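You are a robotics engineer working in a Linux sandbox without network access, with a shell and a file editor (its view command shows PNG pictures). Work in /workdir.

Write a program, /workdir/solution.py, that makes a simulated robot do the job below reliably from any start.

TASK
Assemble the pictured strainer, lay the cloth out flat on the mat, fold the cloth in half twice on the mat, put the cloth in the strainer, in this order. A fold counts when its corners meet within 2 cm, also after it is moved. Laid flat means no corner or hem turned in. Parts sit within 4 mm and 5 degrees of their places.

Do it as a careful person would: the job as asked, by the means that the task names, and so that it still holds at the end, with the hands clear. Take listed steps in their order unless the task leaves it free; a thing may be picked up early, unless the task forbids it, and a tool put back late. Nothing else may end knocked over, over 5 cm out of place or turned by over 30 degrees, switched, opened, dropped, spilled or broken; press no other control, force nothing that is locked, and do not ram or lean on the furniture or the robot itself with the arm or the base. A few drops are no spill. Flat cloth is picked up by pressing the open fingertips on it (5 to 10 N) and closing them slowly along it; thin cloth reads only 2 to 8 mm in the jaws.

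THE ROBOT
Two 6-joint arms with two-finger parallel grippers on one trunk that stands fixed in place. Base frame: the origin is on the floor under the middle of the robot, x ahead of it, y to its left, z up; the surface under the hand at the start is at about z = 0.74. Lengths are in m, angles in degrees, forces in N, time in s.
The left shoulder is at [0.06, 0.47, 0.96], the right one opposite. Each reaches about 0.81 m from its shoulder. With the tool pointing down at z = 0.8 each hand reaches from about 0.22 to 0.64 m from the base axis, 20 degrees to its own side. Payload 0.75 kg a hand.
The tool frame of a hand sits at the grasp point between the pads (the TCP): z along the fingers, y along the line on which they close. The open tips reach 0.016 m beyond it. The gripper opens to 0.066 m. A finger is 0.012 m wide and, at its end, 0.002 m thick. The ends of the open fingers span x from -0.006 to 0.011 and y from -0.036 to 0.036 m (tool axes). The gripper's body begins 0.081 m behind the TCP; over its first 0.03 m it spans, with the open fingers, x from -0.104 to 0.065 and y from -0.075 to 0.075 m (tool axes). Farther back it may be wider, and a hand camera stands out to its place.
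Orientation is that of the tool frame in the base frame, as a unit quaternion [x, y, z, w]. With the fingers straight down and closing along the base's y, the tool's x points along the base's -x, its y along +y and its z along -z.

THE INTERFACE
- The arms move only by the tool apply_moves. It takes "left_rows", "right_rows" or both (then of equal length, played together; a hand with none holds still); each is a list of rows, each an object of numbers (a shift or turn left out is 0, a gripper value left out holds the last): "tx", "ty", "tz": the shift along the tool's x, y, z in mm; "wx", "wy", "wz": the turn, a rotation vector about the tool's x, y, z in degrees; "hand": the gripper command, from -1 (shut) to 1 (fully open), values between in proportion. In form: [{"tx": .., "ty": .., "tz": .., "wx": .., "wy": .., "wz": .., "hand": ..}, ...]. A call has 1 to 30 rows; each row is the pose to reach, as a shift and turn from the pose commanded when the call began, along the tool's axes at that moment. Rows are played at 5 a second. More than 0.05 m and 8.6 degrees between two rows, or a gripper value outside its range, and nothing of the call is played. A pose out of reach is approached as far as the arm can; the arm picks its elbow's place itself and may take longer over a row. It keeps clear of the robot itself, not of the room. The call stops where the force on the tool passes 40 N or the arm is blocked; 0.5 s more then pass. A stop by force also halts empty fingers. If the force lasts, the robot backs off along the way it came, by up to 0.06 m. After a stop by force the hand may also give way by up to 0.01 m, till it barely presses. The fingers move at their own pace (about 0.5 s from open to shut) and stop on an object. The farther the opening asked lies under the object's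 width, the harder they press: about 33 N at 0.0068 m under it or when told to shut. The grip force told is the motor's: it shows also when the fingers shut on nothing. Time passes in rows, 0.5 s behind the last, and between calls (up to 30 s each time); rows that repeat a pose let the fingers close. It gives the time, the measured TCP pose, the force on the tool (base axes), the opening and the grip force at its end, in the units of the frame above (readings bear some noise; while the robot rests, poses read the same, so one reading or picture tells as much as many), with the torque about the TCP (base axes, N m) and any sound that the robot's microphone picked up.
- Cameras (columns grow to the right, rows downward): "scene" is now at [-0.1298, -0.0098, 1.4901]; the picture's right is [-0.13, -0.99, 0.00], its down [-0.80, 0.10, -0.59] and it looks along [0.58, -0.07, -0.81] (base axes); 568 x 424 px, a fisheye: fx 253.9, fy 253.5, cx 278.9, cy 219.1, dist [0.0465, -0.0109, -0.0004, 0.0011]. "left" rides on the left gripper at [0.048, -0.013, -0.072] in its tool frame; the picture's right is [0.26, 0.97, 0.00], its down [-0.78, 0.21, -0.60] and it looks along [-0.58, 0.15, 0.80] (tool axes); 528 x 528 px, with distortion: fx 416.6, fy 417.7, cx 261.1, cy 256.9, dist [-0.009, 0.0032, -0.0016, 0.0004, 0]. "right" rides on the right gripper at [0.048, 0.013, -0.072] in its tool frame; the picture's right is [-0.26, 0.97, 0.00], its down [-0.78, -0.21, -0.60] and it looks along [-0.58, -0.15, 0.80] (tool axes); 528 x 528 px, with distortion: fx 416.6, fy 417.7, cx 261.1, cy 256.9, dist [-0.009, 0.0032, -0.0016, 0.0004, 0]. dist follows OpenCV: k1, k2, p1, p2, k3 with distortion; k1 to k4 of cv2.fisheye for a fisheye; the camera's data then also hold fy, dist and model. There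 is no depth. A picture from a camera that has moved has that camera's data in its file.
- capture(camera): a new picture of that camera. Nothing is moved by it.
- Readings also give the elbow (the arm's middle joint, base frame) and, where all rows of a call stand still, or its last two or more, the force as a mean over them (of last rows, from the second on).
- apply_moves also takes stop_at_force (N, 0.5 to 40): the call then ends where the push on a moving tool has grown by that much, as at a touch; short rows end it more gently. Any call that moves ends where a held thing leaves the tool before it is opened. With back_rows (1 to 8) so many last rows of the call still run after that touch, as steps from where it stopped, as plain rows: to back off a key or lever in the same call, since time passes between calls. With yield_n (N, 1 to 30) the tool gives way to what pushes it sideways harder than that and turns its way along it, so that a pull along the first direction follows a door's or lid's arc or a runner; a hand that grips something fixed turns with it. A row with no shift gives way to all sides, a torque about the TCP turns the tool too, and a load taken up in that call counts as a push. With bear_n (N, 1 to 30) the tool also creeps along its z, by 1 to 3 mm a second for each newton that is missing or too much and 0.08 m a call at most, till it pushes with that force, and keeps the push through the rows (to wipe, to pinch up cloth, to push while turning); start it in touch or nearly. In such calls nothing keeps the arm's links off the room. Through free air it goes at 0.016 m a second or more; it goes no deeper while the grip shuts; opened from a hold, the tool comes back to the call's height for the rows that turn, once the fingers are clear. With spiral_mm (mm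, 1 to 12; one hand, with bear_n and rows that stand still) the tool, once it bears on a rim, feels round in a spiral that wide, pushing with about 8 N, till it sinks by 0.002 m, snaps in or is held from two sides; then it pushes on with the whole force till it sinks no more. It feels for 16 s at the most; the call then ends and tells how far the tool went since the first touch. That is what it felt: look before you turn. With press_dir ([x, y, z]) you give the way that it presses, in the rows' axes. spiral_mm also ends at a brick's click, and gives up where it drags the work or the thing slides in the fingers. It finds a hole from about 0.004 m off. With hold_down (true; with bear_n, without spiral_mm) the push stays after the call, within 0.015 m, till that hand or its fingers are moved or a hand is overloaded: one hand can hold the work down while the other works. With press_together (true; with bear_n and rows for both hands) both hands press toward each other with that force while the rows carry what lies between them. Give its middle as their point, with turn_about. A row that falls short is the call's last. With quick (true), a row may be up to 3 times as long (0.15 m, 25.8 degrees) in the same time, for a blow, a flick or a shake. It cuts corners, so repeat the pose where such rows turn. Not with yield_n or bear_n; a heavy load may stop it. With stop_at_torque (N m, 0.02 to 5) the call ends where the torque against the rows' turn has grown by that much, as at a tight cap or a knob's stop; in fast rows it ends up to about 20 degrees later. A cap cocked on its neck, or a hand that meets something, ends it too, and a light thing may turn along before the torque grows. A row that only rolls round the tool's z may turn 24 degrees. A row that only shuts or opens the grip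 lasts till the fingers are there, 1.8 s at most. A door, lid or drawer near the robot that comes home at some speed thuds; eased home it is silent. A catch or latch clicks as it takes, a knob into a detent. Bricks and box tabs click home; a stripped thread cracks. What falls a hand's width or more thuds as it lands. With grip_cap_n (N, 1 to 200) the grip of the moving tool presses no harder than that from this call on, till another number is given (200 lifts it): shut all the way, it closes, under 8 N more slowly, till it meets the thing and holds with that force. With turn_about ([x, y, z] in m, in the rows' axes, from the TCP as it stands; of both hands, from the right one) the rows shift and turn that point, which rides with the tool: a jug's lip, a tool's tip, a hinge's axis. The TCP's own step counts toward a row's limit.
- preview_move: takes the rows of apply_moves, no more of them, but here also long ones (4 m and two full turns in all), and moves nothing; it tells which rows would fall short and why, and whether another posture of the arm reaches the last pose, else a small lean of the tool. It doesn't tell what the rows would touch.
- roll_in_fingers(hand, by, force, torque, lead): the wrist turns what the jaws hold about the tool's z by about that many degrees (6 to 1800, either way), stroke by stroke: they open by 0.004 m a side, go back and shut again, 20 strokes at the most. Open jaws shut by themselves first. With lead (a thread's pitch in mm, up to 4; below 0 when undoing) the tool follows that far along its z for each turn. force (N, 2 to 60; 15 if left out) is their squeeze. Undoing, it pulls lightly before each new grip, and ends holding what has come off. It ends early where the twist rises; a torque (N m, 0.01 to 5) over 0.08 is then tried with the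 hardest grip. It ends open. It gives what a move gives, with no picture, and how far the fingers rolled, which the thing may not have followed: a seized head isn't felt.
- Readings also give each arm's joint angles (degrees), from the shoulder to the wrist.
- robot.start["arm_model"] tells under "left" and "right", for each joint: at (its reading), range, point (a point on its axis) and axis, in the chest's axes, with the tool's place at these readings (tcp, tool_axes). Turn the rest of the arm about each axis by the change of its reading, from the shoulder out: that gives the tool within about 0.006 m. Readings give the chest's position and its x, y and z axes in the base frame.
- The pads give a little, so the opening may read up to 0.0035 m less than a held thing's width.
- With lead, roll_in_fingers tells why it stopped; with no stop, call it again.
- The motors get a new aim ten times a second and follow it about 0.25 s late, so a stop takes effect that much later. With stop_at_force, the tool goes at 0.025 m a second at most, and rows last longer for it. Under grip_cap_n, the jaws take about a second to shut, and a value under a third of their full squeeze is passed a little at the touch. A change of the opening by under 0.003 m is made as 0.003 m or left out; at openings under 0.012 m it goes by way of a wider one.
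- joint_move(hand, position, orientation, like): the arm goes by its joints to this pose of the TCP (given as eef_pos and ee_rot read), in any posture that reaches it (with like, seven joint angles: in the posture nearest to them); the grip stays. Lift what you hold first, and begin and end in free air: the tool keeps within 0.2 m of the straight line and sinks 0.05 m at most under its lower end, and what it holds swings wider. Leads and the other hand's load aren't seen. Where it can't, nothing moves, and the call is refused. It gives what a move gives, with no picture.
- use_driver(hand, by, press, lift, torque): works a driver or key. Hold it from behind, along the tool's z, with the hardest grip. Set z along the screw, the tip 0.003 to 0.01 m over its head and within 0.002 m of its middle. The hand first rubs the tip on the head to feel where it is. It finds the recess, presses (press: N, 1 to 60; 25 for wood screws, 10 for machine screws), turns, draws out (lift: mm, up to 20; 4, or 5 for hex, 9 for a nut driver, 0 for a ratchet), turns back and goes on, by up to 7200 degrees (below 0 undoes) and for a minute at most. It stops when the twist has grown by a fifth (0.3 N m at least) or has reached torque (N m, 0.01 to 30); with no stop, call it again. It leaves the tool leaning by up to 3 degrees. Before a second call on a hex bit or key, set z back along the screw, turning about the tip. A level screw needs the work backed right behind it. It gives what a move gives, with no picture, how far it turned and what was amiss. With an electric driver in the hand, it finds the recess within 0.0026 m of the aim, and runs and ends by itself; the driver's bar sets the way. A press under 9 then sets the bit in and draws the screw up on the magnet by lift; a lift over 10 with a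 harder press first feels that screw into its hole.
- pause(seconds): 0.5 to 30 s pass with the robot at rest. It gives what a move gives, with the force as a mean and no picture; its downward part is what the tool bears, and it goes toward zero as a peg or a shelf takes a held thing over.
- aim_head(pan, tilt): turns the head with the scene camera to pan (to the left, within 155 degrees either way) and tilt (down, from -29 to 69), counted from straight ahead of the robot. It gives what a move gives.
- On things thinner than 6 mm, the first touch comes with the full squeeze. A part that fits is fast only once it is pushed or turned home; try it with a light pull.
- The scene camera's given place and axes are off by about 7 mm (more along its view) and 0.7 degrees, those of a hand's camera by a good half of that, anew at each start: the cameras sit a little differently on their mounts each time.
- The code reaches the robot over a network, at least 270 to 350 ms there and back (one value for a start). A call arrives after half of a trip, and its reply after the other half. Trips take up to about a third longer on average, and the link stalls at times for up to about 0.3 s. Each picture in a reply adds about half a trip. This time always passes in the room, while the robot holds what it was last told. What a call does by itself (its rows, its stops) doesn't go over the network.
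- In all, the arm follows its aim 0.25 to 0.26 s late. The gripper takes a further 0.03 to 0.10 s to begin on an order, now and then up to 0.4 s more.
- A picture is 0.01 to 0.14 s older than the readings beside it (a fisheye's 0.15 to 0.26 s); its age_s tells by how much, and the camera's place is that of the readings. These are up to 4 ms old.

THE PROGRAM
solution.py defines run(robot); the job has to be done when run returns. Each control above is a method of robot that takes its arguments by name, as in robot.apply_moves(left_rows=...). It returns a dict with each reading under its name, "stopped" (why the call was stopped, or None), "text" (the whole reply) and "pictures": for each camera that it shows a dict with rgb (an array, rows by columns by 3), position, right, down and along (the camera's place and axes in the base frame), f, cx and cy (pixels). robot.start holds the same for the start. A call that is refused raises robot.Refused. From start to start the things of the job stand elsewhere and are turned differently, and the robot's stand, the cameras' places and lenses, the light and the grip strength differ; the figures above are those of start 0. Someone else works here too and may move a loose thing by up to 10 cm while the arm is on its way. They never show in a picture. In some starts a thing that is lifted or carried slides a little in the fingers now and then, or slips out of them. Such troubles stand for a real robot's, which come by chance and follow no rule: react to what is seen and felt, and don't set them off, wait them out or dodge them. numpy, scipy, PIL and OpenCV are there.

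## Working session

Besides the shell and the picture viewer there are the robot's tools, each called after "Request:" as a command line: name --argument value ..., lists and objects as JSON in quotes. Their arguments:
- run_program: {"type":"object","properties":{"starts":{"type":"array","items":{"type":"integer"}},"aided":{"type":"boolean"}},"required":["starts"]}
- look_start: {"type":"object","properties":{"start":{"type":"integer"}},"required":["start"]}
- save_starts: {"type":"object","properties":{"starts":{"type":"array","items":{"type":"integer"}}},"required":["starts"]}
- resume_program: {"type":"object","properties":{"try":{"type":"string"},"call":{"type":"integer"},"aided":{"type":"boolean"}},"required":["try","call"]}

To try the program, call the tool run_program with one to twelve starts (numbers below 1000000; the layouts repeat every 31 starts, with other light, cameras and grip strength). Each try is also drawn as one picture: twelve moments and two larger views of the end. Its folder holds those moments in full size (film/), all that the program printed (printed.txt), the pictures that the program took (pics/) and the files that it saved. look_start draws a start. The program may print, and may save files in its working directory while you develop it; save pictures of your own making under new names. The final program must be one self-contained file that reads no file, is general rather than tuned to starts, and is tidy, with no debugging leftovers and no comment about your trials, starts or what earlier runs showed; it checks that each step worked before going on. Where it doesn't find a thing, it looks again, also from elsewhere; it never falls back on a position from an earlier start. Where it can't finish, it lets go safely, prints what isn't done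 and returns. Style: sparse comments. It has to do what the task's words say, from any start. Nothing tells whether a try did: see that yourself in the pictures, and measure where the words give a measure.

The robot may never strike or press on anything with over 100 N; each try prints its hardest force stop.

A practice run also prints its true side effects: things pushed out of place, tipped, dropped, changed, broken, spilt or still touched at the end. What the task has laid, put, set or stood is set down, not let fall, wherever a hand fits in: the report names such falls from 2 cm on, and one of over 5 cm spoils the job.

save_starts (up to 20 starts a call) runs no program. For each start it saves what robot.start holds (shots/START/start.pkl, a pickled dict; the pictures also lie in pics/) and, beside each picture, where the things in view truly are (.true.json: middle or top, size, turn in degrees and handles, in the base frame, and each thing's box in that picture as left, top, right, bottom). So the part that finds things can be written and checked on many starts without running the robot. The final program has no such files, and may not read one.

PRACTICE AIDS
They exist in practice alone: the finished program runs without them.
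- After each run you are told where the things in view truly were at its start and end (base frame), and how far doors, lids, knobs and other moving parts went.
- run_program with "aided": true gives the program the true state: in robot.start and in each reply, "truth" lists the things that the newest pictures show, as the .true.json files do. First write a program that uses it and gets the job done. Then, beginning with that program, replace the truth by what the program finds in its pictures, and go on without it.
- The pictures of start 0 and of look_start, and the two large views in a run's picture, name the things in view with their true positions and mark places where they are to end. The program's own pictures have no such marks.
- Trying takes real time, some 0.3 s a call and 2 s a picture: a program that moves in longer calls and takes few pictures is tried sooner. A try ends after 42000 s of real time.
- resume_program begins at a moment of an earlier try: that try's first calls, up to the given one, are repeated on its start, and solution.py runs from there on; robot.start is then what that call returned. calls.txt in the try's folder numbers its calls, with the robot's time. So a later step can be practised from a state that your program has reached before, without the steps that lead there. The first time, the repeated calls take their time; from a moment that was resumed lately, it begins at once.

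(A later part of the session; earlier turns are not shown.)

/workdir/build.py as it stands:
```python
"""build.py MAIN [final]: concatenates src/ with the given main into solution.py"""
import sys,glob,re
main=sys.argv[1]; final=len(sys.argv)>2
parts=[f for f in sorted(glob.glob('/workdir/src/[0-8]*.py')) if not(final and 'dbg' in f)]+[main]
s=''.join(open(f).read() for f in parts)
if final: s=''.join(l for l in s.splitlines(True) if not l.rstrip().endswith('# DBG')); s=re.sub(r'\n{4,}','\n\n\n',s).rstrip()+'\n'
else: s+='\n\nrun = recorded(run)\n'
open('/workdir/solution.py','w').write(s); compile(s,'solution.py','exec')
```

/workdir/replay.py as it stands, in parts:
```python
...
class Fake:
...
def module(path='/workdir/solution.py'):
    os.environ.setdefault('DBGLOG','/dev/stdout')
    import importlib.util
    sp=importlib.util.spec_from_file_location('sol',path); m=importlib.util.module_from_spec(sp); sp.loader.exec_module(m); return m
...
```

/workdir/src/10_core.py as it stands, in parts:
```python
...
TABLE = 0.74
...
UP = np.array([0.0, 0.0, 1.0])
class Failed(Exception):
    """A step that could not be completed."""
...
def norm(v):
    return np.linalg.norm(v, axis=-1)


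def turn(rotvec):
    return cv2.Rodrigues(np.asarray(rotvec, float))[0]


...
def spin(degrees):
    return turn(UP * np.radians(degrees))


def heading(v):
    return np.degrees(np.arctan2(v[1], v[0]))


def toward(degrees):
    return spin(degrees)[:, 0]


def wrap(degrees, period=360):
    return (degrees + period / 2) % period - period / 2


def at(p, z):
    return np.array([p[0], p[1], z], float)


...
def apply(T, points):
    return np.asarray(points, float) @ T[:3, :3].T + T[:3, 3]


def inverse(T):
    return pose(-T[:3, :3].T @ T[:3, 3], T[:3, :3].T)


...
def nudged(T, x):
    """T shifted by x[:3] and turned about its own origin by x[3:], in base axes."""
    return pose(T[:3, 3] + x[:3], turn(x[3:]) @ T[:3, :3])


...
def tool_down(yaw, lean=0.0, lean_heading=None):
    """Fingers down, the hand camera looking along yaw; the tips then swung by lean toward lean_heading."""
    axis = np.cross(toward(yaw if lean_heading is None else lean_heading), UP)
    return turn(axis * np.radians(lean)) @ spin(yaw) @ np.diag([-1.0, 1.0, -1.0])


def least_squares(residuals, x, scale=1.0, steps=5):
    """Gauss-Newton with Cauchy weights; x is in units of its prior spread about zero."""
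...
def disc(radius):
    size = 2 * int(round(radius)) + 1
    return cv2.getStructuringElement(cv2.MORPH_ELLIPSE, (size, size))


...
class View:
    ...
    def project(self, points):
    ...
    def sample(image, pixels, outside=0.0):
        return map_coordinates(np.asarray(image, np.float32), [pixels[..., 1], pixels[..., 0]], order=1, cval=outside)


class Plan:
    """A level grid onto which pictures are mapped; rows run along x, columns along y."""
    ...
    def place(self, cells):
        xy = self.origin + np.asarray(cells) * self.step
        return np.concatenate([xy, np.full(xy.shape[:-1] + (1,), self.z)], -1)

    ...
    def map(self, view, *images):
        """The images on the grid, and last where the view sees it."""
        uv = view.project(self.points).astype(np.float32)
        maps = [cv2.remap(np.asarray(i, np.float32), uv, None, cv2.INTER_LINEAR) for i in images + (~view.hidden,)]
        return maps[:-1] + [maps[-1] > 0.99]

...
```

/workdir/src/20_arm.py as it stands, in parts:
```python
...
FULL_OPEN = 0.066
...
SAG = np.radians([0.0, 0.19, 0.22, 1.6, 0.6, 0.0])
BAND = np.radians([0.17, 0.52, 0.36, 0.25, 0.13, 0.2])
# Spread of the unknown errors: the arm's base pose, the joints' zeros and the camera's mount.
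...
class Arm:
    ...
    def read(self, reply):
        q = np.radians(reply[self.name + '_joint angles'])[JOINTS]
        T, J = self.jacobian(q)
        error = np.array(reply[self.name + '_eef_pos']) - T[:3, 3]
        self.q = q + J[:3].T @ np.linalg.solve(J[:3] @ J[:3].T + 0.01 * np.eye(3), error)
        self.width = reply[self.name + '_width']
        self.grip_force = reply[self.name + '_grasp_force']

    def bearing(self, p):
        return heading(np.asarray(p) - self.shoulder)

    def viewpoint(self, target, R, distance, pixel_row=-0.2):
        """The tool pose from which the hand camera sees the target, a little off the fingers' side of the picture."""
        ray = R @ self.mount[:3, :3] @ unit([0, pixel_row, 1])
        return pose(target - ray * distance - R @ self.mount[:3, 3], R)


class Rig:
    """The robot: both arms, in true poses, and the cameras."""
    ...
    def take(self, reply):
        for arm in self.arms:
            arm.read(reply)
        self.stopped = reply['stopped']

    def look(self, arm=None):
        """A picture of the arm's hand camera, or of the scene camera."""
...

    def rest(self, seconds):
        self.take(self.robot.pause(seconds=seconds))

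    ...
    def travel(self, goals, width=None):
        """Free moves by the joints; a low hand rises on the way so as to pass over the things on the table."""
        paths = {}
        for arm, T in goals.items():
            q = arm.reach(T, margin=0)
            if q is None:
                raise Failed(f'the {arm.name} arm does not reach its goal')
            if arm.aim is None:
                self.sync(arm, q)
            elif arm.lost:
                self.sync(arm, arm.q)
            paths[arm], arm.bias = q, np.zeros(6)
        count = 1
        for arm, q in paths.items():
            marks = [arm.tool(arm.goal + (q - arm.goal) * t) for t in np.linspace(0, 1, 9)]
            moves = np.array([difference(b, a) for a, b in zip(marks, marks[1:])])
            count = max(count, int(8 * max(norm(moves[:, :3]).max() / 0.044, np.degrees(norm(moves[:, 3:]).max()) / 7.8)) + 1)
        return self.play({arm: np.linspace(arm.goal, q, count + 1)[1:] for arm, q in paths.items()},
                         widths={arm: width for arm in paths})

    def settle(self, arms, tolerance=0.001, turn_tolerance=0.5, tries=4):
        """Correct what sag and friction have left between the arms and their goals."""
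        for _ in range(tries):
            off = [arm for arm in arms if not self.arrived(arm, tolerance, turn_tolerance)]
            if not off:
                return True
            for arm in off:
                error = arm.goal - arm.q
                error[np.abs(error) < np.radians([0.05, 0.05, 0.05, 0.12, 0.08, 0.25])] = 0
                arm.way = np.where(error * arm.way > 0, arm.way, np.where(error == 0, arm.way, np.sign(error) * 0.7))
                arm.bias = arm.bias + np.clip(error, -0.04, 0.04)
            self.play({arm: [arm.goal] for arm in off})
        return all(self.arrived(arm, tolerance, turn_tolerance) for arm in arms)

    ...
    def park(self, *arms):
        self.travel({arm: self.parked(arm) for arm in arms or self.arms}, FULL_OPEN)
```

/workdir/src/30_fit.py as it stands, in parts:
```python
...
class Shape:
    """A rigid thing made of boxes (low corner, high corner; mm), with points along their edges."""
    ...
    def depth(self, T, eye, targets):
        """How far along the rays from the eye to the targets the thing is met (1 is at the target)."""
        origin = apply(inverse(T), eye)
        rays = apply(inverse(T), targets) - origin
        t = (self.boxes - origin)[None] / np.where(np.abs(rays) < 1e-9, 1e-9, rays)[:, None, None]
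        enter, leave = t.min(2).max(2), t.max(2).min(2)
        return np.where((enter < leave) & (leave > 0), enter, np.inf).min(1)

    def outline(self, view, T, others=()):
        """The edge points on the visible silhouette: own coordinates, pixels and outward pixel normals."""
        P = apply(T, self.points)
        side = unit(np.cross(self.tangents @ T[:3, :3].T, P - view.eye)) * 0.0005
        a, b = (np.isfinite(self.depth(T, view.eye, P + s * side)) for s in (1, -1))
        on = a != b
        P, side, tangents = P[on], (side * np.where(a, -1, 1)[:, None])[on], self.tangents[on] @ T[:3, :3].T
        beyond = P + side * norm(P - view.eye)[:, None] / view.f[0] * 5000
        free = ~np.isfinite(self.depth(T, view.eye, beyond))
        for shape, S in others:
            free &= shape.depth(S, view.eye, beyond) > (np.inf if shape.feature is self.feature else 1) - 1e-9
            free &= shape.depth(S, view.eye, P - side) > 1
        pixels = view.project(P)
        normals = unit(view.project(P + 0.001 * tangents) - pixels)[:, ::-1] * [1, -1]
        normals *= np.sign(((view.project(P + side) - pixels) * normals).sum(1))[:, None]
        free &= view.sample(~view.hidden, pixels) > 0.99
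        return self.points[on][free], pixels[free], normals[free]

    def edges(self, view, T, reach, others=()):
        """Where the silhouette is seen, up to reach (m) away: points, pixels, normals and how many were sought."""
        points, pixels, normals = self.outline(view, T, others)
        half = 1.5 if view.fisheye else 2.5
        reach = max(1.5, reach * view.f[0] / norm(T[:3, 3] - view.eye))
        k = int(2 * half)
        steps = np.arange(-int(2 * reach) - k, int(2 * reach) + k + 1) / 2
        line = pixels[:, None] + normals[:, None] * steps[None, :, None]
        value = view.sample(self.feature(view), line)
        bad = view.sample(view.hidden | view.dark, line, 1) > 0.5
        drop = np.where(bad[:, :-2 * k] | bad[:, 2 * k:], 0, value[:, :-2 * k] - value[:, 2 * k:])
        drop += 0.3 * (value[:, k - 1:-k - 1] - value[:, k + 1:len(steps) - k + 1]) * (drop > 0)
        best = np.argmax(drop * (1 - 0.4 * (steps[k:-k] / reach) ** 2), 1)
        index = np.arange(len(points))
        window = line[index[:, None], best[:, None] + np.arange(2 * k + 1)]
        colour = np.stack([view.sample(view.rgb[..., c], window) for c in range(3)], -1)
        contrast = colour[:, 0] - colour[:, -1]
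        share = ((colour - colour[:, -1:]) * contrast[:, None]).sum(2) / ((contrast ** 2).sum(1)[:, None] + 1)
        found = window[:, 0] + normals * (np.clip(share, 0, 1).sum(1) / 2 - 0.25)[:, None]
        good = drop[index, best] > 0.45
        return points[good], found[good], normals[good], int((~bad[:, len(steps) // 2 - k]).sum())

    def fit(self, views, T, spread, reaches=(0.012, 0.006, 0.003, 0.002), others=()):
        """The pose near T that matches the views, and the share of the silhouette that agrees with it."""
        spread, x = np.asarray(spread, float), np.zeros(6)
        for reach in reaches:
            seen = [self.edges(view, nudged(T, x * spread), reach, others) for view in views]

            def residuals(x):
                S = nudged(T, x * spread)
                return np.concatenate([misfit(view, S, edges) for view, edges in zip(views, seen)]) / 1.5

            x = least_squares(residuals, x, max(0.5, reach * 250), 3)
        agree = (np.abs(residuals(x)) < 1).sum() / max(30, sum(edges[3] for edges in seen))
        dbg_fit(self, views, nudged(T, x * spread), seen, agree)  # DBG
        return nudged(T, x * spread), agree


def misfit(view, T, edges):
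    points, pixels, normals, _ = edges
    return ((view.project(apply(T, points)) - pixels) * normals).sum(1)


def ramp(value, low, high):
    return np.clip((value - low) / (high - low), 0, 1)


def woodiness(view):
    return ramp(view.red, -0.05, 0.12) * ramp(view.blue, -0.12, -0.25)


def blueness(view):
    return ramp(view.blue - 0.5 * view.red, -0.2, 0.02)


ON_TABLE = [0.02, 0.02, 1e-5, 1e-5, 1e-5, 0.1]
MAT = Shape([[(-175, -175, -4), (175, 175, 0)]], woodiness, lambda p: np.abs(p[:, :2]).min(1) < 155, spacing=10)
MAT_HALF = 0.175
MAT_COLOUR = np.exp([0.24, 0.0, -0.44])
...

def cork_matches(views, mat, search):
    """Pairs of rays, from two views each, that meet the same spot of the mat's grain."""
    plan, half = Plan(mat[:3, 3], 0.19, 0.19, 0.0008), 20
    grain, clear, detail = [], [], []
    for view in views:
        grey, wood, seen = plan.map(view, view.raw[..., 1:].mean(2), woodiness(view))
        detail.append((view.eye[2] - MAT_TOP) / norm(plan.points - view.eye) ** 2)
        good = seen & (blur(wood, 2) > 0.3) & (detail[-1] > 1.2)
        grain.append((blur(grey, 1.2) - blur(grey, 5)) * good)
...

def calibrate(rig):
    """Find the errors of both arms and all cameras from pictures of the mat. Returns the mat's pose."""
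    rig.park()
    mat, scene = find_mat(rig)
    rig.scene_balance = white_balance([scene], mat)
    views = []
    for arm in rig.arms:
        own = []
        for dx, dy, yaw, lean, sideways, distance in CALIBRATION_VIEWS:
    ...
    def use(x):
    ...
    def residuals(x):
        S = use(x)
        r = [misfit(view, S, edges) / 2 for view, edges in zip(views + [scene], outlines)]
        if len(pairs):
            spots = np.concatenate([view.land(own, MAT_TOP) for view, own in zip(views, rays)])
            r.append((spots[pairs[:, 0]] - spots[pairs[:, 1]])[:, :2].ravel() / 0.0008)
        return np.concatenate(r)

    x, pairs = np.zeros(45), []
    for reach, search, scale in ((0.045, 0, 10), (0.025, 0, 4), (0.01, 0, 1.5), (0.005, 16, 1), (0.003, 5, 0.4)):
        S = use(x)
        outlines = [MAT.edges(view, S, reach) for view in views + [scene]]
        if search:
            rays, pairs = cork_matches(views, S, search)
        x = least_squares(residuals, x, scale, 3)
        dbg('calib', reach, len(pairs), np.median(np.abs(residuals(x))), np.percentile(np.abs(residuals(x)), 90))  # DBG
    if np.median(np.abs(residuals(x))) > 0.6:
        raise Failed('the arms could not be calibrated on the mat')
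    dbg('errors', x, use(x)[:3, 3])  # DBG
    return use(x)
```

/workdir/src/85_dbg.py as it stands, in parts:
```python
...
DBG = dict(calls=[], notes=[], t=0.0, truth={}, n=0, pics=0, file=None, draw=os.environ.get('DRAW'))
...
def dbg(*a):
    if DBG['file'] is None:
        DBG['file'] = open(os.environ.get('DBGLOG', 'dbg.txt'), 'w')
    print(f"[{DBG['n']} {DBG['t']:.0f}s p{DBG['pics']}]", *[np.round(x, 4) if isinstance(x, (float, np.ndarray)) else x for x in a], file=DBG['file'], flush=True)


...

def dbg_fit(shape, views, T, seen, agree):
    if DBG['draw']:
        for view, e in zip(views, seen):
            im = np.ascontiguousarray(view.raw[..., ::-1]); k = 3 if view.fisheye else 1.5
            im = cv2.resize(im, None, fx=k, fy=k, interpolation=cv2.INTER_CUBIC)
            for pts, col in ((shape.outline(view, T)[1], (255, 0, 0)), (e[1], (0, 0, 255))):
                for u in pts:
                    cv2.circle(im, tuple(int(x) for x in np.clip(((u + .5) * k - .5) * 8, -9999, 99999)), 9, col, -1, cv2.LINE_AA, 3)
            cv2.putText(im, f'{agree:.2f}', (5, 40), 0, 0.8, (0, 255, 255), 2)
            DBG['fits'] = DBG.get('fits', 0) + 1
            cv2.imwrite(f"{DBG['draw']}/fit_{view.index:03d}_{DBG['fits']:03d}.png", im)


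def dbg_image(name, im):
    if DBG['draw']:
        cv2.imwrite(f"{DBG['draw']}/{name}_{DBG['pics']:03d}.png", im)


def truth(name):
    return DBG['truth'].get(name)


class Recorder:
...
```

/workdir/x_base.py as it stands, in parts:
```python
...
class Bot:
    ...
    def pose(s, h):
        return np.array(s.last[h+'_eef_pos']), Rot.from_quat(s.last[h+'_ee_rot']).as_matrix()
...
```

View /workdir/v/a.png

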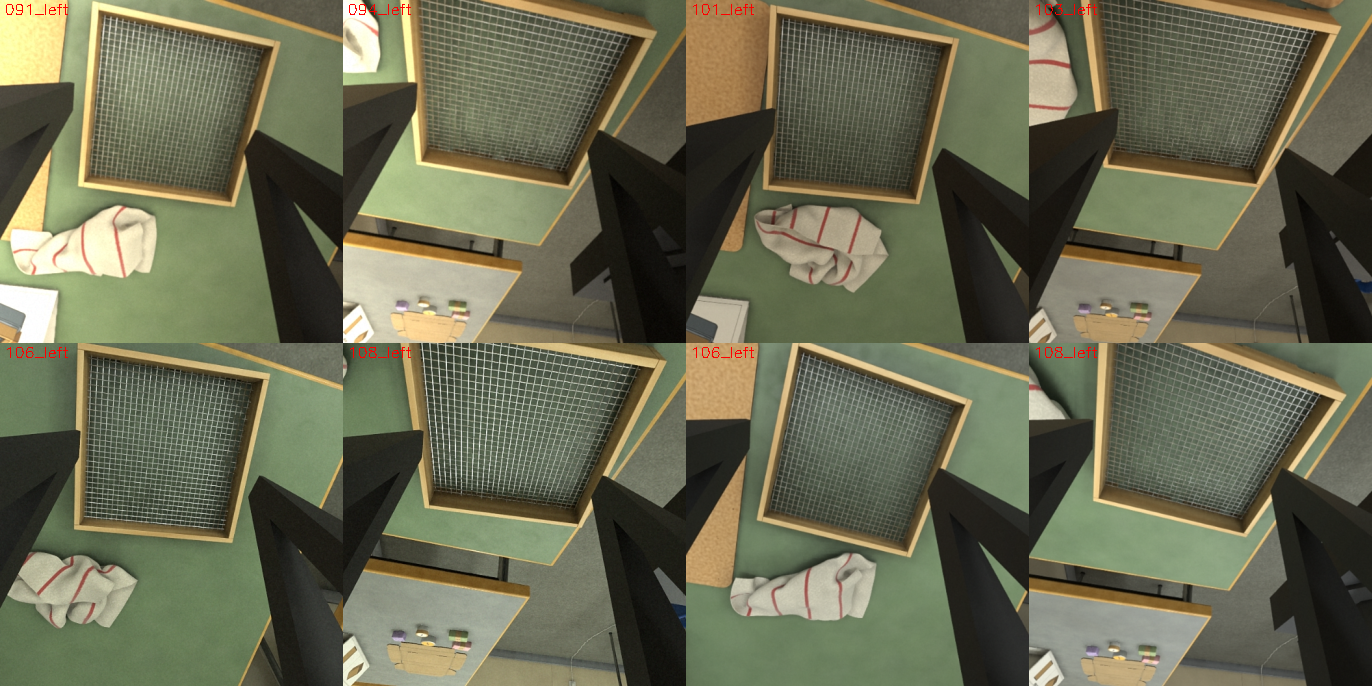

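```bash
cd /workdir && python3 - <<'E'
import re
p='src/20_arm.py'; s=open(p).read()
s=s.replace("BAND = np.radians([0.17, 0.52, 0.36, 0.25, 0.13, 0.2])","BAND = np.radians([0.22, 0.58, 0.35, 0.08, 0.05, 0.2])")
s=s.replace('"""Free moves by the joints; a low hand rises on the way so as to pass over the things on the table."""','"""Free moves by the joints, for hands that are above the things on the table."""')
s=s.replace("arm.bias = arm.bias + np.clip(error, -0.04, 0.04)","arm.bias = arm.bias + 0.7 * np.clip(error, -0.04, 0.04)")
s=s.replace("np.sign(error) * 0.7))","np.sign(error) * 0.9))")
s=s.replace('''    def rest(self, seconds):''','''    def look_at(self, arm, target, yaw, lean, distance, pixel_row=-0.1):
        """A picture of the target from the reachable pose nearest to the wanted one."""
        outward = np.cross(toward(arm.bearing(target)), UP)
        for extra in (0, 4, 8, 12, 16, 20, 24, 28, 32, 36, 40, 45, 50, -8, -16, -24):
            R = turn(outward * np.radians(extra)) @ tool_down(yaw, lean)
            T = arm.viewpoint(target, R, distance + 0.002 * max(extra, 0), pixel_row)
            if T[2, 3] > 0.87 and arm.reach(T, margin=4) is not None:
                self.travel({arm: T}, FULL_OPEN)
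                return [self.look(arm)]
        return []

    def rest(self, seconds):''')
open(p,'w').write(s)

p='src/30_fit.py'; s=open(p).read()
a=s.index("    def fit(self, views"); b=s.index("def misfit")
s=s[:a].rstrip()+'''

    def distance(self, T, points):
        own = apply(inverse(T), points)[:, None]
        return norm(np.maximum(np.maximum(self.boxes[:, 0] - own, own - self.boxes[:, 1]), 0)).min()


def fit(shapes, views, T, spread, reaches=(0.012, 0.006, 0.003, 0.002), others=()):
    """The pose near T that matches the views, and the share of the outline that agrees with it both ways."""
    spread, x = np.asarray(spread, float), np.zeros(6)
    pairs = list(itertools.product(shapes, views))

    def residuals(x):
        S = nudged(T, x * spread)
        return np.concatenate([misfit(view, S, edges) for (_, view), edges in zip(pairs, seen)]) / 1.5

    for reach in reaches:
        seen = [shape.edges(view, nudged(T, x * spread), reach, others) for shape, view in pairs]
        x = least_squares(residuals, x, max(0.5, reach * 250), 3)
    sought, found = (np.concatenate([edges[k] for edges in seen]) for k in (3, 4))
    found = found[np.abs(residuals(x)) < 1]
    agree = min((found == way).sum() / max(6, (sought == way).sum()) for way in (False, True))
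    dbg_fit(pairs, nudged(T, x * spread), seen, agree)  # DBG
    return nudged(T, x * spread), agree


def search(plan, image, bands, angles):
    """Best score and angle in each cell for a pattern of bands (weight, from and to |x|, from and to |y|; mm)."""
    size = int(np.hypot(max(b[2] for b in bands), max(b[4] for b in bands)) / 1000 / plan.step) + 1
    grid = np.stack(np.mgrid[-size:size + 1, -size:size + 1], -1) * plan.step * 1000
    scores = []
    for angle in angles:
        x, y = np.abs(grid @ spin(angle)[:2, :2]).transpose(2, 0, 1)
        masks = [(x >= x0) & (x <= x1) & (y >= y0) & (y <= y1) for _, x0, x1, y0, y1 in bands]
        kernel = sum(band[0] * mask / mask.sum() for band, mask in zip(bands, masks))
        scores.append(cv2.filter2D(np.float32(image), -1, np.float32(kernel), borderType=cv2.BORDER_CONSTANT))
    return np.max(scores, 0), np.asarray(angles)[np.argmax(scores, 0)]


def best_pose(plan, score, angle, z=TABLE):
    cell = np.unravel_index(np.argmax(score), score.shape)
    return pose(at(plan.place(cell), z), spin(angle[cell])), score[cell]


def hull(plan, views, feature):
    """The least of a feature over the views that see each cell."""
    maps = [plan.map(view, feature(view)) for view in views]
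    return np.min([np.where(seen, value, np.inf) for value, seen in maps], 0).clip(max=9) % 9


'''+s[b:]
s=s.replace('"""The edge points on the visible silhouette: own coordinates, pixels and outward pixel normals."""','"""The edge points on the visible silhouette: their indices, pixels and outward pixel normals."""')
s=s.replace("return self.points[on][free], pixels[free], normals[free]","return np.flatnonzero(on)[free], pixels[free], normals[free]")
s=s.replace('''"""Where the silhouette is seen, up to reach (m) away: points, pixels, normals and how many were sought."""
        points, pixels, normals = self.outline(view, T, others)''','''"""Where the outline is seen, up to reach (m) away: points, pixels, normals, and which sought and found run along y."""
        chosen, pixels, normals = self.outline(view, T, others)
        points, lengthwise = self.points[chosen], self.tangents[chosen, 1] > 0''')
s=s.replace("return points[good], found[good], normals[good], int((~bad[:, len(steps) // 2 - k]).sum())","clear = ~bad[:, len(steps) // 2 - k] & ~bad[:, len(steps) // 2 + k]\n        return points[good], found[good], normals[good], lengthwise[clear | good], lengthwise[good]")
s=s.replace("points, pixels, normals, _ = edges","points, pixels, normals = edges[:3]")
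s=s.replace("((0.045, 0, 10), (0.025, 0, 4), (0.01, 0, 1.5), (0.005, 16, 1), (0.003, 5, 0.4))","((0.045, 0, 10), (0.035, 0, 5), (0.025, 0, 3), (0.015, 0, 2), (0.008, 0, 1.5),\n                                 (0.005, 16, 1), (0.003, 8, 0.4))")
s=s.replace("for reach, search, scale in","for reach, span, scale in").replace("        if search:\n            rays, pairs = cork_matches(views, S, search)","        if span:\n            rays, pairs = cork_matches(views, S, span)")
a=s.index("def cork_matches"); b=s.index("def calibrate")
s=s[:a]+s[a:b].replace("search","span")+s[b:]
s=s.replace('''    return np.min([np.where(seen, value, np.inf) for value, seen in maps], 0).clip(max=9) % 9
''','''    least = np.min([np.where(seen, value, np.inf) for value, seen in maps], 0)
    return np.where(np.isfinite(least), least, 0)
''')
open(p,'w').write(s)

p='src/85_dbg.py'; s=open(p).read()
a=s.index("def dbg_fit"); b=s.index("def dbg_image")
s=s[:a]+'''def dbg_fit(pairs, T, seen, agree):
    if DBG['draw']:
        ims = {}
        for (shape, view), e in zip(pairs, seen):
            k = 3 if view.fisheye else 1.5
            if view not in ims:
                ims[view] = cv2.resize(np.ascontiguousarray(view.raw[..., ::-1]), None, fx=k, fy=k, interpolation=cv2.INTER_CUBIC)
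            for pts, col in ((shape.outline(view, T)[1], (255, 0, 0)), (e[1], (0, 0, 255))):
                for u in pts:
                    cv2.circle(ims[view], tuple(int(x) for x in np.clip(((u + .5) * k - .5) * 8, -9999, 99999)), 9, col, -1, cv2.LINE_AA, 3)
        DBG['fits'] = DBG.get('fits', 0) + 1
        for view, im in ims.items():
            cv2.putText(im, f'{agree:.2f}', (5, 40), 0, 0.8, (0, 255, 255), 2)
            cv2.imwrite(f"{DBG['draw']}/fit_{DBG['fits']:03d}_{view.index:03d}.png", im)


def mm(d):
    return np.round(np.asarray(d) * ([1000] * 3 + [57.3] * 3)[:len(d)], 1)


'''+s[b:]
open(p,'w').write(s)
E
cat > src/40_parts.py <<'E'


# ---------------------------------------------------------------- the parts of the strainer

def mirrored(*boxes):
    """The boxes and their mirror images in y."""
    return list(boxes) + [[(a[0], -b[1], a[2]), (b[0], -a[1], b[2])] for a, b in boxes]


def frame(outer, inner, low, high):
    return mirrored([(-outer, inner, low), (outer, outer, high)]) + [
        [(inner, -outer, low), (outer, outer, high)], [(-outer, -outer, low), (-inner, outer, high)]]


def off_notches(p):
    return (np.abs(p[:, :2]).min(1) < 100) & ((np.abs(p[:, 0]) > 100) | (np.abs(wrap(p[:, 0], 75)) > 13))


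def lit_blue(view):
    return blueness(view) + view.light


def lit_wood(view):
    return 0.5 * woodiness(view) + view.light


# Each part's origin is in the middle of its underside. Rails and notches run along y.
DISH = Shape(frame(120, 113, 0, 50), blueness)
DISH_RIM = Shape([[(-120, -120, 47.5), (120, 120, 48)], [(-118, -118, 48), (118, 118, 50)]], lit_blue, off_notches)
RAIL = Shape([[(-8, -136, 8), (8, 136, 24)]] + mirrored([(-8, 122, 0), (8, 136, 8)], [(-8, 110, 24), (8, 136, 34)]), woodiness)
SIEVE = Shape(frame(108, 101, 0, 36), woodiness, lambda p: (np.abs(p[:, :2]).max(1) > 107) & ((p[:, 2] > 1) | off_notches(p)))
SIEVE_RIM = Shape(frame(108, 101, 35.5, 36), lit_wood, lambda p: (p[:, 2] > 35.9) & (np.abs(p[:, :2]).max(1) < 102))
RAIL_SEATS = [pose([x, 0, 0.034]) for x in (-0.075, 0, 0.075)]
SIEVE_SEAT = pose([0, 0, 0.051])
MESH_HEIGHT = 0.011


def find_dish(rig):
    """The dish's pose, and a picture from above it."""
    for tilt in (45, 52):
        rig.take(rig.robot.aim_head(pan=0, tilt=tilt))
        plan = Plan([0.48, -0.2, TABLE + 0.04], 0.26, 0.5, 0.004)
        image = hull(plan, [rig.look()], blueness)
        T, score = best_pose(plan, *search(plan, image, [(1, 0, 116, 0, 116), (-0.4, 128, 148, 0, 116), (-0.4, 0, 116, 128, 148)],
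                                           range(-42, 45, 3)))
        if score > 0.45:
            views = rig.look_at(rig.right, at(T[:3, 3], 0.79), 0, -18, 0.37, -0.2)
            T, agree = fit([DISH_RIM], views, T, ON_TABLE, (0.02, 0.01, 0.004, 0.002))
            dbg('dish', score, agree, T[:3, 3], heading(T[:, 0]), truth('stoneware dish'))  # DBG
            if agree > 0.4:
                return T, views
            rig.park(rig.right)
    raise Failed('the dish was not found')


def find_rails(views, dish, mat, count, others):
    """Up to count rails that stand on the table."""
    plan = Plan([0.58, dish[1, 3], TABLE + 0.018], 0.42, 0.42, 0.002)
    image = hull(plan, views, woodiness)
    image[np.abs(apply(inverse(mat), plan.points)[..., :2]).max(-1) < MAT_HALF] = 0
    bands = [(1, 0, 5, 0, 132), (-0.5, 14, 20, 0, 132), (-0.2, 0, 6, 142, 156)]
    score, angle = search(plan, image, bands, np.arange(-90, 90, 1.5))
    score[(np.abs(apply(inverse(dish), plan.points)[..., :2]).max(-1) < 0.125) | (plan.points[..., 0] < 0.28)] = 0
    rails = []
    for _ in range(count + 3):
        T, value = best_pose(plan, score, angle)
        own = apply(inverse(T), plan.points)
        score[(np.abs(own[..., 0]) < 0.014) & (np.abs(own[..., 1]) < 0.2)] = 0
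        if value < 0.5 or len(rails) == count:
            break
        T, agree = fit([RAIL], views, T, ON_TABLE, (0.008, 0.004, 0.002), others + [(RAIL, S) for S in rails])
        dbg('rail', value, agree, T[:3, 3], heading(T[:, 0]))  # DBG
        if agree > 0.3:
            rails.append(T)
    dbg_image('rails', np.uint8(image * 255))  # DBG
    return rails


def find_sieve(views, centre, z, half=0.3):
    """The sieve's pose, up to a quarter turn, where it stands at height z."""
    plan = Plan(at(centre, z + 0.036), half, half, 0.002)
    light, wood, seen = plan.map(views[0], views[0].light, woodiness(views[0]))
    ridge = ramp(light - cv2.morphologyEx(light, cv2.MORPH_ERODE, disc(4)), 0.1, 0.5) * wood * seen
    bands = [(0.5, 101, 108, 0, 104), (0.5, 0, 104, 101, 108), (-0.5, 0, 85, 0, 85)]
    T, score = best_pose(plan, *search(plan, ridge, bands, np.arange(-45, 45, 1.5)), z)
    T, agree = fit([SIEVE_RIM], views, T, ON_TABLE, (0.006, 0.003, 0.002))
    dbg_image('sieve', np.uint8(ridge * 255))  # DBG
    dbg('sieve', score, agree, T[:3, 3], heading(T[:, 0]), truth('strainer'))  # DBG
    return T if score > 0.3 and agree > 0.5 else None


def notch_contrast(views, sieve):
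    """How much darker or less wooden the notches' places are than the wall beside them, on the walls at +y and -y."""
    values = [0.0]
    for view, side in itertools.product(views, (1, -1)):
        if side * apply(inverse(sieve), view.eye)[1] < 0.16:
            continue
        for x in (-75, 0, 75):
            spots = [[[x + dx + fine, 108 * side, z] for fine in (-3, 0, 3) for z in (2.5, 4, 5.5)] for dx in (0, -17, 17)]
            pixels = view.project(apply(sieve, np.array(spots) / 1000))
            if view.sample(~view.hidden, pixels).min() > 0.99:
                notch, before, after = view.sample(view.light + 2 * view.red, pixels).mean(1)
                values.append(min(before, after) - notch)
    return np.median(values[1:] or values)
E
cat > t1.py <<'E'
import sys,pickle,os,numpy as np,replay
os.environ['DRAW']='/workdir/draw'; os.system('rm -rf draw; mkdir draw')
m=replay.module()
for n,s in enumerate((0,1,4,9)):
    m.DBG.update(n=0,pics=0,truth={},fits=100*n)
    f=m.Recorder(replay.Fake(f'runs/007_start{s}'))
    rig=m.Rig(f); mat=m.calibrate(rig)
    views=[]
    fk=f.robot
    while fk.i<len(fk.calls):
        name,k,r=fk.calls[fk.i]
        if name=='capture': views.append(rig.look({'left':rig.left,'right':rig.right,'scene':None}[k['camera']]))
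        else: rig.take(getattr(f,name)(**k))
    off=mat[:3,3]-m.truth('mat')[0]['top']
    print('offset',off,m.heading(mat[:,0]))
    d,a=m.fit([m.DISH_RIM],views[:1],m.pose(m.at(mat[:3,3]+[-.055,-.325,0],.74)),m.ON_TABLE,(0.02,0.01,0.004,0.002))
    print('dish',d[:3,3]-off,m.heading(d[:,0]),a)
    rails=m.find_rails(views[:4],d,mat,3,[(m.DISH,d)])
    print([(t['centre'],t['yaw']) for t in m.truth('bearer rail')])
    sv=m.find_sieve(views[-2:],[0.4,0.35],0.74)
    print('notch',m.notch_contrast(views[-2:],sv),m.notch_contrast(views[-2:],sv@m.pose([0,0,0],m.spin(90))))
E
python3 build.py exp/e1.py && time python3 t1.py 2>&1 | grep -v errors
```

```text
[39 77s p17] calib 0.045 0 0.1579 0.4258
[39 77s p17] calib 0.035 0 0.088 0.2347
[39 77s p17] calib 0.025 0 0.0822 0.2188
[39 77s p17] calib 0.015 0 0.0836 0.2225
[39 77s p17] calib 0.008 0 0.0808 0.2136
[39 77s p17] calib 0.005 671 0.1095 0.3313
[39 77s p17] calib 0.003 674 0.0988 0.3119
  0.38    0.1887  0.4897 -0.3645 -1.0046  0.3018 -0.644   0.7522  0.5183 -1.5748  0.3689 -0.0434 -0.5221 -0.3392  0.0323 -0.6454 -0.0091  0.4726 -0.0552 -0.1377  0.2999] [ 0.4591 -0.0479  0.744 ]
[77 134s p24] rail 0.99208975 0.9424 [ 0.5747 -0.3967  0.74  ] -0.3359
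[77 134s p24] rail 0.8196963 0.0 [ 0.662  -0.1677  0.74  ] 6.0
[77 134s p24] rail 0.77503437 0.0 [ 0.762  -0.4477  0.74  ] -1.5
[77 134s p24] rail 0.5674856 0.0 [ 0.776  -0.4497  0.74  ] -1.5
[77 134s p24] rail 0.5368772 0.0 [ 0.874  -0.5097  0.74  ] 79.5
[77 134s p24] sieve 0.70038605 0.8083 [0.3921 0.2761 0.74  ] 3.891 [{'name': 'strainer', 'centre': [0.387, 0.274, 0.758], 'size': [0.216, 0.216, 0.036], 'yaw': -86.0, 'tilt': 0, 'foot_top_z': [0.74, 0.776]}]
[35 67s p15] calib 0.045 0 0.9266 5.8039
[35 67s p15] calib 0.035 0 0.3449 5.2992
[35 67s p15] calib 0.025 0 0.2089 4.2174
[35 67s p15] calib 0.015 0 0.1325 2.3468
[35 67s p15] calib 0.008 0 0.127 1.5928
[35 67s p15] calib 0.005 583 0.1066 0.4148
[35 67s p15] calib 0.003 614 0.0902 0.2428
 -0.1192 -0.0388 -0.1634 -0.0503  0.098  -0.5608 -0.6327 -0.3666 -0.35   -0.4612 -0.3955 -0.0401 -0.023  -0.6519 -0.513  -1.0651  0.2706 -0.2964 -0.162  -1.0004 -0.0254] [0.4566 0.101  0.744 ]
[84 139s p22] rail 0.9899564 0.9308 [ 0.5606 -0.2513  0.74  ] -6.5851
[84 139s p22] rail 0.96755505 0.0 [ 0.636  -0.2541  0.74  ] 7.5
[84 139s p22] rail 0.8587199 0.0 [ 0.718  -0.3181  0.74  ] 3.0
[84 139s p22] sieve 0.8802438 1.0 [0.3846 0.3966 0.74  ] 5.5038 [{'name': 'strainer', 'centre': [0.381, 0.395, 0.758], 'size': [0.216, 0.216, 0.036], 'yaw': -84.0, 'tilt': 0, 'foot_top_z': [0.74, 0.776]}]
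[39 76s p17] calib 0.045 0 0.2552 0.8877
[39 76s p17] calib 0.035 0 0.2011 0.6177
[39 76s p17] calib 0.025 0 0.1942 0.6329
[39 76s p17] calib 0.015 0 0.1938 0.6298
[39 76s p17] calib 0.008 0 0.1863 0.6318
[39 76s p17] calib 0.005 638 0.1825 0.7501
[39 76s p17] calib 0.003 635 0.1546 0.7721
  0.896  -0.0519 -0.0864 -1.7504  0.3036 -0.7252  0.9105  0.8331 -1.7389  0.8858 -0.2717 -0.1224  1.0345 -0.2482 -1.0554 -0.4659  0.1068 -0.1454  0.0558 -0.2023 -0.1667] [0.4497 0.0454 0.744 ]
[90 145s p24] rail 0.99074274 0.707 [ 0.5431 -0.3041  0.74  ] 0.2076
[90 145s p24] rail 0.9850449 0.0 [ 0.594  -0.2925  0.74  ] 1.5
[90 145s p24] rail 0.9125195 0.0 [ 0.7    -0.3585  0.74  ] 13.5
[90 145s p24] rail 0.515389 0.0 [ 0.926  -0.4105  0.74  ] 57.0
[90 145s p24] rail 0.50294065 0.0 [ 0.92   -0.4365  0.74  ] 78.0
[90 145s p24] sieve 0.87212145 0.7983 [0.3809 0.4492 0.74  ] 6.6362 [{'name': 'strainer', 'centre': [0.381, 0.453, 0.758], 'size': [0.216, 0.216, 0.036], 'yaw': 7.0, 'tilt': 0, 'foot_top_z': [0.74, 0.776]}]
[39 76s p17] calib 0.045 0 0.3218 0.7796
[39 76s p17] calib 0.035 0 0.1059 0.2527
[39 76s p17] calib 0.025 0 0.1088 0.2566
[39 76s p17] calib 0.015 0 0.1072 0.2557
[39 76s p17] calib 0.008 0 0.1078 0.255
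[39 76s p17] calib 0.005 648 0.1552 0.4993
[39 76s p17] calib 0.003 647 0.1388 0.5048
  1.5721  0.6466 -1.3044 -1.4666 -0.667  -1.2182  0.2528  0.2518 -3.1221 -1.2742 -0.3688 -0.1356 -1.8085 -0.0867  0.8606 -0.1704  0.2309  0.2247 -0.2391  0.0101  0.1858] [0.4603 0.0053 0.744 ]
[89 145s p24] rail 0.99032056 0.8837 [ 0.5553 -0.3702  0.74  ] -0.7481
[89 145s p24] rail 0.9796969 0.0 [ 0.612  -0.3493  0.74  ] 7.5
[89 145s p24] rail 0.9348275 0.0 [ 0.688  -0.3073  0.74  ] 1.5
[89 145s p24] sieve 0.90003383 1.0 [0.3953 0.3253 0.74  ] -2.7357 [{'name': 'strainer', 'centre': [0.392, 0.32, 0.758], 'size': [0.216, 0.216, 0.036], 'yaw': -93.0, 'tilt': 0, 'foot_top_z': [0.74, 0.776]}]
offset [0.0061 0.0021 0.    ] 0.12461426309153836
dish [ 0.3993 -0.3758  0.74  ] 0.20430099310770075 1.0
[([0.568, -0.399, 0.757], -91.0), ([0.756, -0.447, 0.757], -93.0), ([0.659, -0.173, 0.757], -86.0)]
notch 0.36714458 0.0
offset [0.0036 0.001  0.    ] -0.07267557341350027
dish [ 0.3972 -0.2251  0.74  ] 0.001334619987264628 1.0
[([0.558, -0.252, 0.757], -96.0), ([0.716, -0.315, 0.757], -87.0), ([0.633, -0.25, 0.757], -81.0)]
notch 0.5136099 0.0
offset [-0.0033 -0.0046  0.    ] -0.47744317483686655
dish [ 0.3958 -0.276   0.74  ] -0.6329050766386951 1.0
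[([0.549, -0.298, 0.757], -89.0), ([0.6, -0.284, 0.757], -87.0), ([0.706, -0.346, 0.757], -76.0)]
notch 0.0 0.0
offset [0.0073 0.0053 0.    ] 0.5323384333726329
dish [ 0.4017 -0.3266  0.74  ] 0.7304401201457857 1.0
[([0.545, -0.376, 0.757], -92.0), ([0.601, -0.354, 0.757], -83.0), ([0.679, -0.311, 0.757], 91.0)]
notch 0.37733984 0.0
real	0m26.155s
user	0m32.979s
sys	0m1.385s
```

```bash
cd /workdir && python3 - <<'E'
p='src/30_fit.py'; s=open(p).read()
s=s.replace("free &= shape.depth(S, view.eye, beyond) > (np.inf if shape.feature is self.feature else 1) - 1e-9","free &= shape.depth(S, view.eye, beyond) > (99 if shape.feature is self.feature else 1)")
s=s.replace("MAT_HALF = 0.175","MAT_OFF_SIEVE = Shape(MAT.boxes * 1000, woodiness, lambda p: (np.abs(p[:, :2]).min(1) < 155) & (p[:, 1] < 140), spacing=10)\nMAT_HALF = 0.175")
s=s.replace("outlines = [MAT.edges(view, S, reach) for view in views + [scene]]","outlines = [(MAT if span else MAT_OFF_SIEVE).edges(view, S, reach) for view in views + [scene]]")
s=s.replace("    x, pairs = np.zeros(45), []\n","    x, pairs = np.zeros(45), []\n    x = x + DBG.get('x0', 0)  # DBG\n")
open(p,'w').write(s)
E
cat > t2.py <<'E'
import sys,pickle,os,numpy as np,replay
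os.environ['DBGLOG']='/dev/null'
m=replay.module()
rng=np.random.default_rng(1)
last={}
def dbg(*a):
    if a[0]=='errors': last['x']=a[1]
    if a[0]=='calib': last.setdefault('c',[]).append(round(a[4],2))
m.dbg=dbg
for run in sys.argv[1:]:
    ref=None
    for k in range(5):
        last.clear()
        m.DBG['x0']=0 if k==0 else ref+np.r_[rng.normal(size=36)*0.9,np.zeros(9)]
        f=replay.Fake(run); rig=m.Rig(f)
        try: m.calibrate(rig)
        except m.Failed as e: print('failed',last['c']); continue
        if ref is None: ref=last['x']
        print(run,k,np.abs(last['x']-ref).max().round(2),last['c'],flush=True)
E
python3 build.py exp/e1.py && (python3 t2.py runs/007_start{0,1} & python3 t2.py runs/007_start{4,9}; wait) ; python3 t1.py 2>&1 | grep rail
```

```text
runs/007_start4 0 0.0 [np.float64(0.85), np.float64(0.5), np.float64(0.48), np.float64(0.48), np.float64(0.43), np.float64(0.79), np.float64(0.77)]
runs/007_start0 0 0.0 [np.float64(0.43), np.float64(0.19), np.float64(0.17), np.float64(0.18), np.float64(0.18), np.float64(0.33), np.float64(0.31)]
runs/007_start0 1 0.0 [np.float64(0.73), np.float64(0.19), np.float64(0.18), np.float64(0.17), np.float64(0.18), np.float64(0.33), np.float64(0.31)]
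runs/007_start4 1 0.01 [np.float64(2.83), np.float64(0.55), np.float64(0.47), np.float64(0.46), np.float64(0.44), np.float64(0.79), np.float64(0.78)]
runs/007_start4 2 0.01 [np.float64(1.68), np.float64(0.46), np.float64(0.47), np.float64(0.47), np.float64(0.44), np.float64(0.79), np.float64(0.77)]
runs/007_start0 2 0.0 [np.float64(0.45), np.float64(0.19), np.float64(0.17), np.float64(0.17), np.float64(0.18), np.float64(0.33), np.float64(0.31)]
runs/007_start0 3 0.16 [np.float64(4.61), np.float64(3.41), np.float64(3.27), np.float64(3.24), np.float64(1.7), np.float64(3.64), np.float64(0.32)]
runs/007_start4 3 0.02 [np.float64(5.98), np.float64(4.57), np.float64(2.17), np.float64(1.54), np.float64(0.47), np.float64(0.8), np.float64(0.78)]
runs/007_start4 4 0.0 [np.float64(2.4), np.float64(1.72), np.float64(0.81), np.float64(0.48), np.float64(0.43), np.float64(0.79), np.float64(0.79)]
runs/007_start0 4 0.01 [np.float64(2.12), np.float64(0.25), np.float64(0.18), np.float64(0.17), np.float64(0.18), np.float64(0.33), np.float64(0.31)]
runs/007_start1 0 0.0 [np.float64(0.37), np.float64(0.19), np.float64(0.19), np.float64(0.19), np.float64(0.19), np.float64(0.25), np.float64(0.24)]
runs/007_start9 0 0.0 [np.float64(0.66), np.float64(0.2), np.float64(0.21), np.float64(0.21), np.float64(0.21), np.float64(0.5), np.float64(0.5)]
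runs/007_start1 1 0.02 [np.float64(1.96), np.float64(1.89), np.float64(1.68), np.float64(1.52), np.float64(1.17), np.float64(0.42), np.float64(0.24)]
runs/007_start9 1 0.0 [np.float64(2.72), np.float64(2.64), np.float64(1.59), np.float64(0.22), np.float64(0.21), np.float64(0.5), np.float64(0.5)]
runs/007_start1 2 0.01 [np.float64(2.03), np.float64(1.73), np.float64(1.53), np.float64(1.42), np.float64(1.27), np.float64(0.29), np.float64(0.24)]
runs/007_start9 2 0.0 [np.float64(2.95), np.float64(1.49), np.float64(0.22), np.float64(0.21), np.float64(0.21), np.float64(0.5), np.float64(0.5)]
runs/007_start1 3 4.05 [np.float64(2.14), np.float64(1.16), np.float64(1.08), np.float64(1.0), np.float64(0.96), np.float64(5.05), np.float64(2.64)]
runs/007_start9 3 0.08 [np.float64(3.56), np.float64(3.05), np.float64(2.79), np.float64(1.99), np.float64(0.62), np.float64(0.72), np.float64(0.51)]
runs/007_start1 4 0.89 [np.float64(1.7), np.float64(1.69), np.float64(1.69), np.float64(1.65), np.float64(1.8), np.float64(6.57), np.float64(0.64)]
runs/007_start9 4 0.01 [np.float64(0.63), np.float64(0.2), np.float64(0.21), np.float64(0.21), np.float64(0.21), np.float64(0.5), np.float64(0.5)]
[77 134s p24] rail 0.99207675 0.9424 [ 0.5747 -0.3967  0.74  ] -0.336
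[77 134s p24] rail 0.81970716 0.9837 [ 0.6657 -0.1707  0.74  ] 3.9263
[77 134s p24] rail 0.7750784 0.9942 [ 0.7649 -0.4449  0.74  ] -2.4441
[84 139s p22] rail 0.98994136 0.9308 [ 0.5607 -0.2513  0.74  ] -6.5794
[84 139s p22] rail 0.9675628 0.9786 [ 0.6353 -0.2496  0.74  ] 8.5343
[84 139s p22] rail 0.8598125 1.0 [ 0.7184 -0.3149  0.74  ] 2.9113
[90 145s p24] rail 0.9909026 0.7134 [ 0.5431 -0.3042  0.74  ] 0.2027
[90 145s p24] rail 0.9850145 0.7579 [ 0.5947 -0.291   0.74  ] 2.6153
[90 145s p24] rail 0.9124587 0.9245 [ 0.7008 -0.3545  0.74  ] 13.7037
[89 145s p24] rail 0.99041116 0.8837 [ 0.5552 -0.3702  0.74  ] -0.7481
[89 145s p24] rail 0.9798722 0.9136 [ 0.6116 -0.3475  0.74  ] 7.7501
[89 145s p24] rail 0.9346863 0.9487 [ 0.6895 -0.3038  0.74  ] 1.7771
```

```bash
cd /workdir && python3 - <<'E'
p='src/30_fit.py'; s=open(p).read()
s=s.replace("def edges(self, view, T, reach, others=()):","def edges(self, view, T, reach, others=(), innermost=False):")
s=s.replace("        drop = np.where(bad[:, :-2 * k]","        if innermost:\n            value = np.minimum.accumulate(np.where(bad, 1, value), 1)\n        drop = np.where(bad[:, :-2 * k]")
a=s.index("    x, pairs = np.zeros(45), []"); b=s.index("    dbg('errors'")
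s=s[:a]+'''    x = np.zeros(45)
    x = x + DBG.get('x0', 0)  # DBG
    for coarse in (MAT_OFF_SIEVE, MAT, MAT_OFF_SIEVE, MAT):
        pairs = []
        for reach, span, scale in ((0.06, 0, 15), (0.04, 0, 6), (0.025, 0, 3), (0.012, 0, 2),
                                   (0.006, 24, 2), (0.004, 16, 1), (0.003, 6, 0.4)):
            S = use(x)
            outlines = [(MAT if span else coarse).edges(view, S, reach, innermost=True) for view in views + [scene]]
            if span:
                rays, pairs = cork_matches(views, S, span)
            x = least_squares(residuals, x, scale, 3)
            dbg('calib', reach, len(pairs), np.median(np.abs(residuals(x))), np.percentile(np.abs(residuals(x)), 90))  # DBG
        if np.percentile(np.abs(residuals(x)), 90) < 1.2:
            break
    if np.median(np.abs(residuals(x))) > 0.6:
        raise Failed('the arms could not be calibrated on the mat')
'''+s[b:]
open(p,'w').write(s)
E
sed -i 's/append(round(a\[4\],2))/append(round(float(a[4]),2))/' t2.py
python3 build.py exp/e1.py && (python3 t2.py runs/007_start{0,1} & python3 t2.py runs/007_start{4,9}; wait) | sort
```

```text
runs/007_start0 0 0.0 [0.41, 0.19, 0.18, 0.18, 0.33, 0.32, 0.31]
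runs/007_start0 1 0.0 [0.56, 0.2, 0.18, 0.18, 0.33, 0.32, 0.31]
runs/007_start0 2 0.0 [0.45, 0.19, 0.18, 0.18, 0.33, 0.32, 0.31]
runs/007_start0 3 0.0 [0.88, 0.19, 0.18, 0.18, 0.33, 0.32, 0.31]
runs/007_start0 4 0.0 [0.45, 0.19, 0.18, 0.18, 0.33, 0.32, 0.31]
runs/007_start1 0 0.0 [0.37, 0.2, 0.2, 0.19, 0.26, 0.24, 0.24]
runs/007_start1 1 0.0 [0.33, 0.2, 0.2, 0.19, 0.26, 0.24, 0.24]
runs/007_start1 2 0.0 [0.45, 0.19, 0.2, 0.19, 0.26, 0.24, 0.23]
runs/007_start1 3 0.0 [0.84, 0.2, 0.2, 0.19, 0.26, 0.24, 0.24]
runs/007_start1 4 0.0 [0.49, 0.2, 0.2, 0.2, 0.25, 0.24, 0.24]
runs/007_start4 0 0.0 [0.7, 0.5, 0.52, 0.53, 0.81, 0.79, 0.77]
runs/007_start4 1 0.0 [0.58, 0.53, 0.46, 0.46, 0.8, 0.78, 0.77]
runs/007_start4 2 0.0 [0.54, 0.49, 0.48, 0.48, 0.82, 0.78, 0.77]
runs/007_start4 3 0.0 [0.63, 0.5, 0.47, 0.45, 0.83, 0.78, 0.78]
runs/007_start4 4 0.0 [0.66, 0.51, 0.55, 0.52, 0.82, 0.78, 0.78]
runs/007_start9 0 0.0 [0.82, 0.21, 0.2, 0.21, 0.5, 0.5, 0.5]
runs/007_start9 1 0.0 [0.37, 0.2, 0.21, 0.21, 0.5, 0.5, 0.5]
runs/007_start9 2 0.0 [0.74, 0.2, 0.21, 0.21, 0.5, 0.49, 0.5]
runs/007_start9 3 0.0 [0.63, 0.2, 0.21, 0.21, 0.5, 0.5, 0.5]
runs/007_start9 4 0.0 [0.6, 0.21, 0.21, 0.21, 0.5, 0.49, 0.5]
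```

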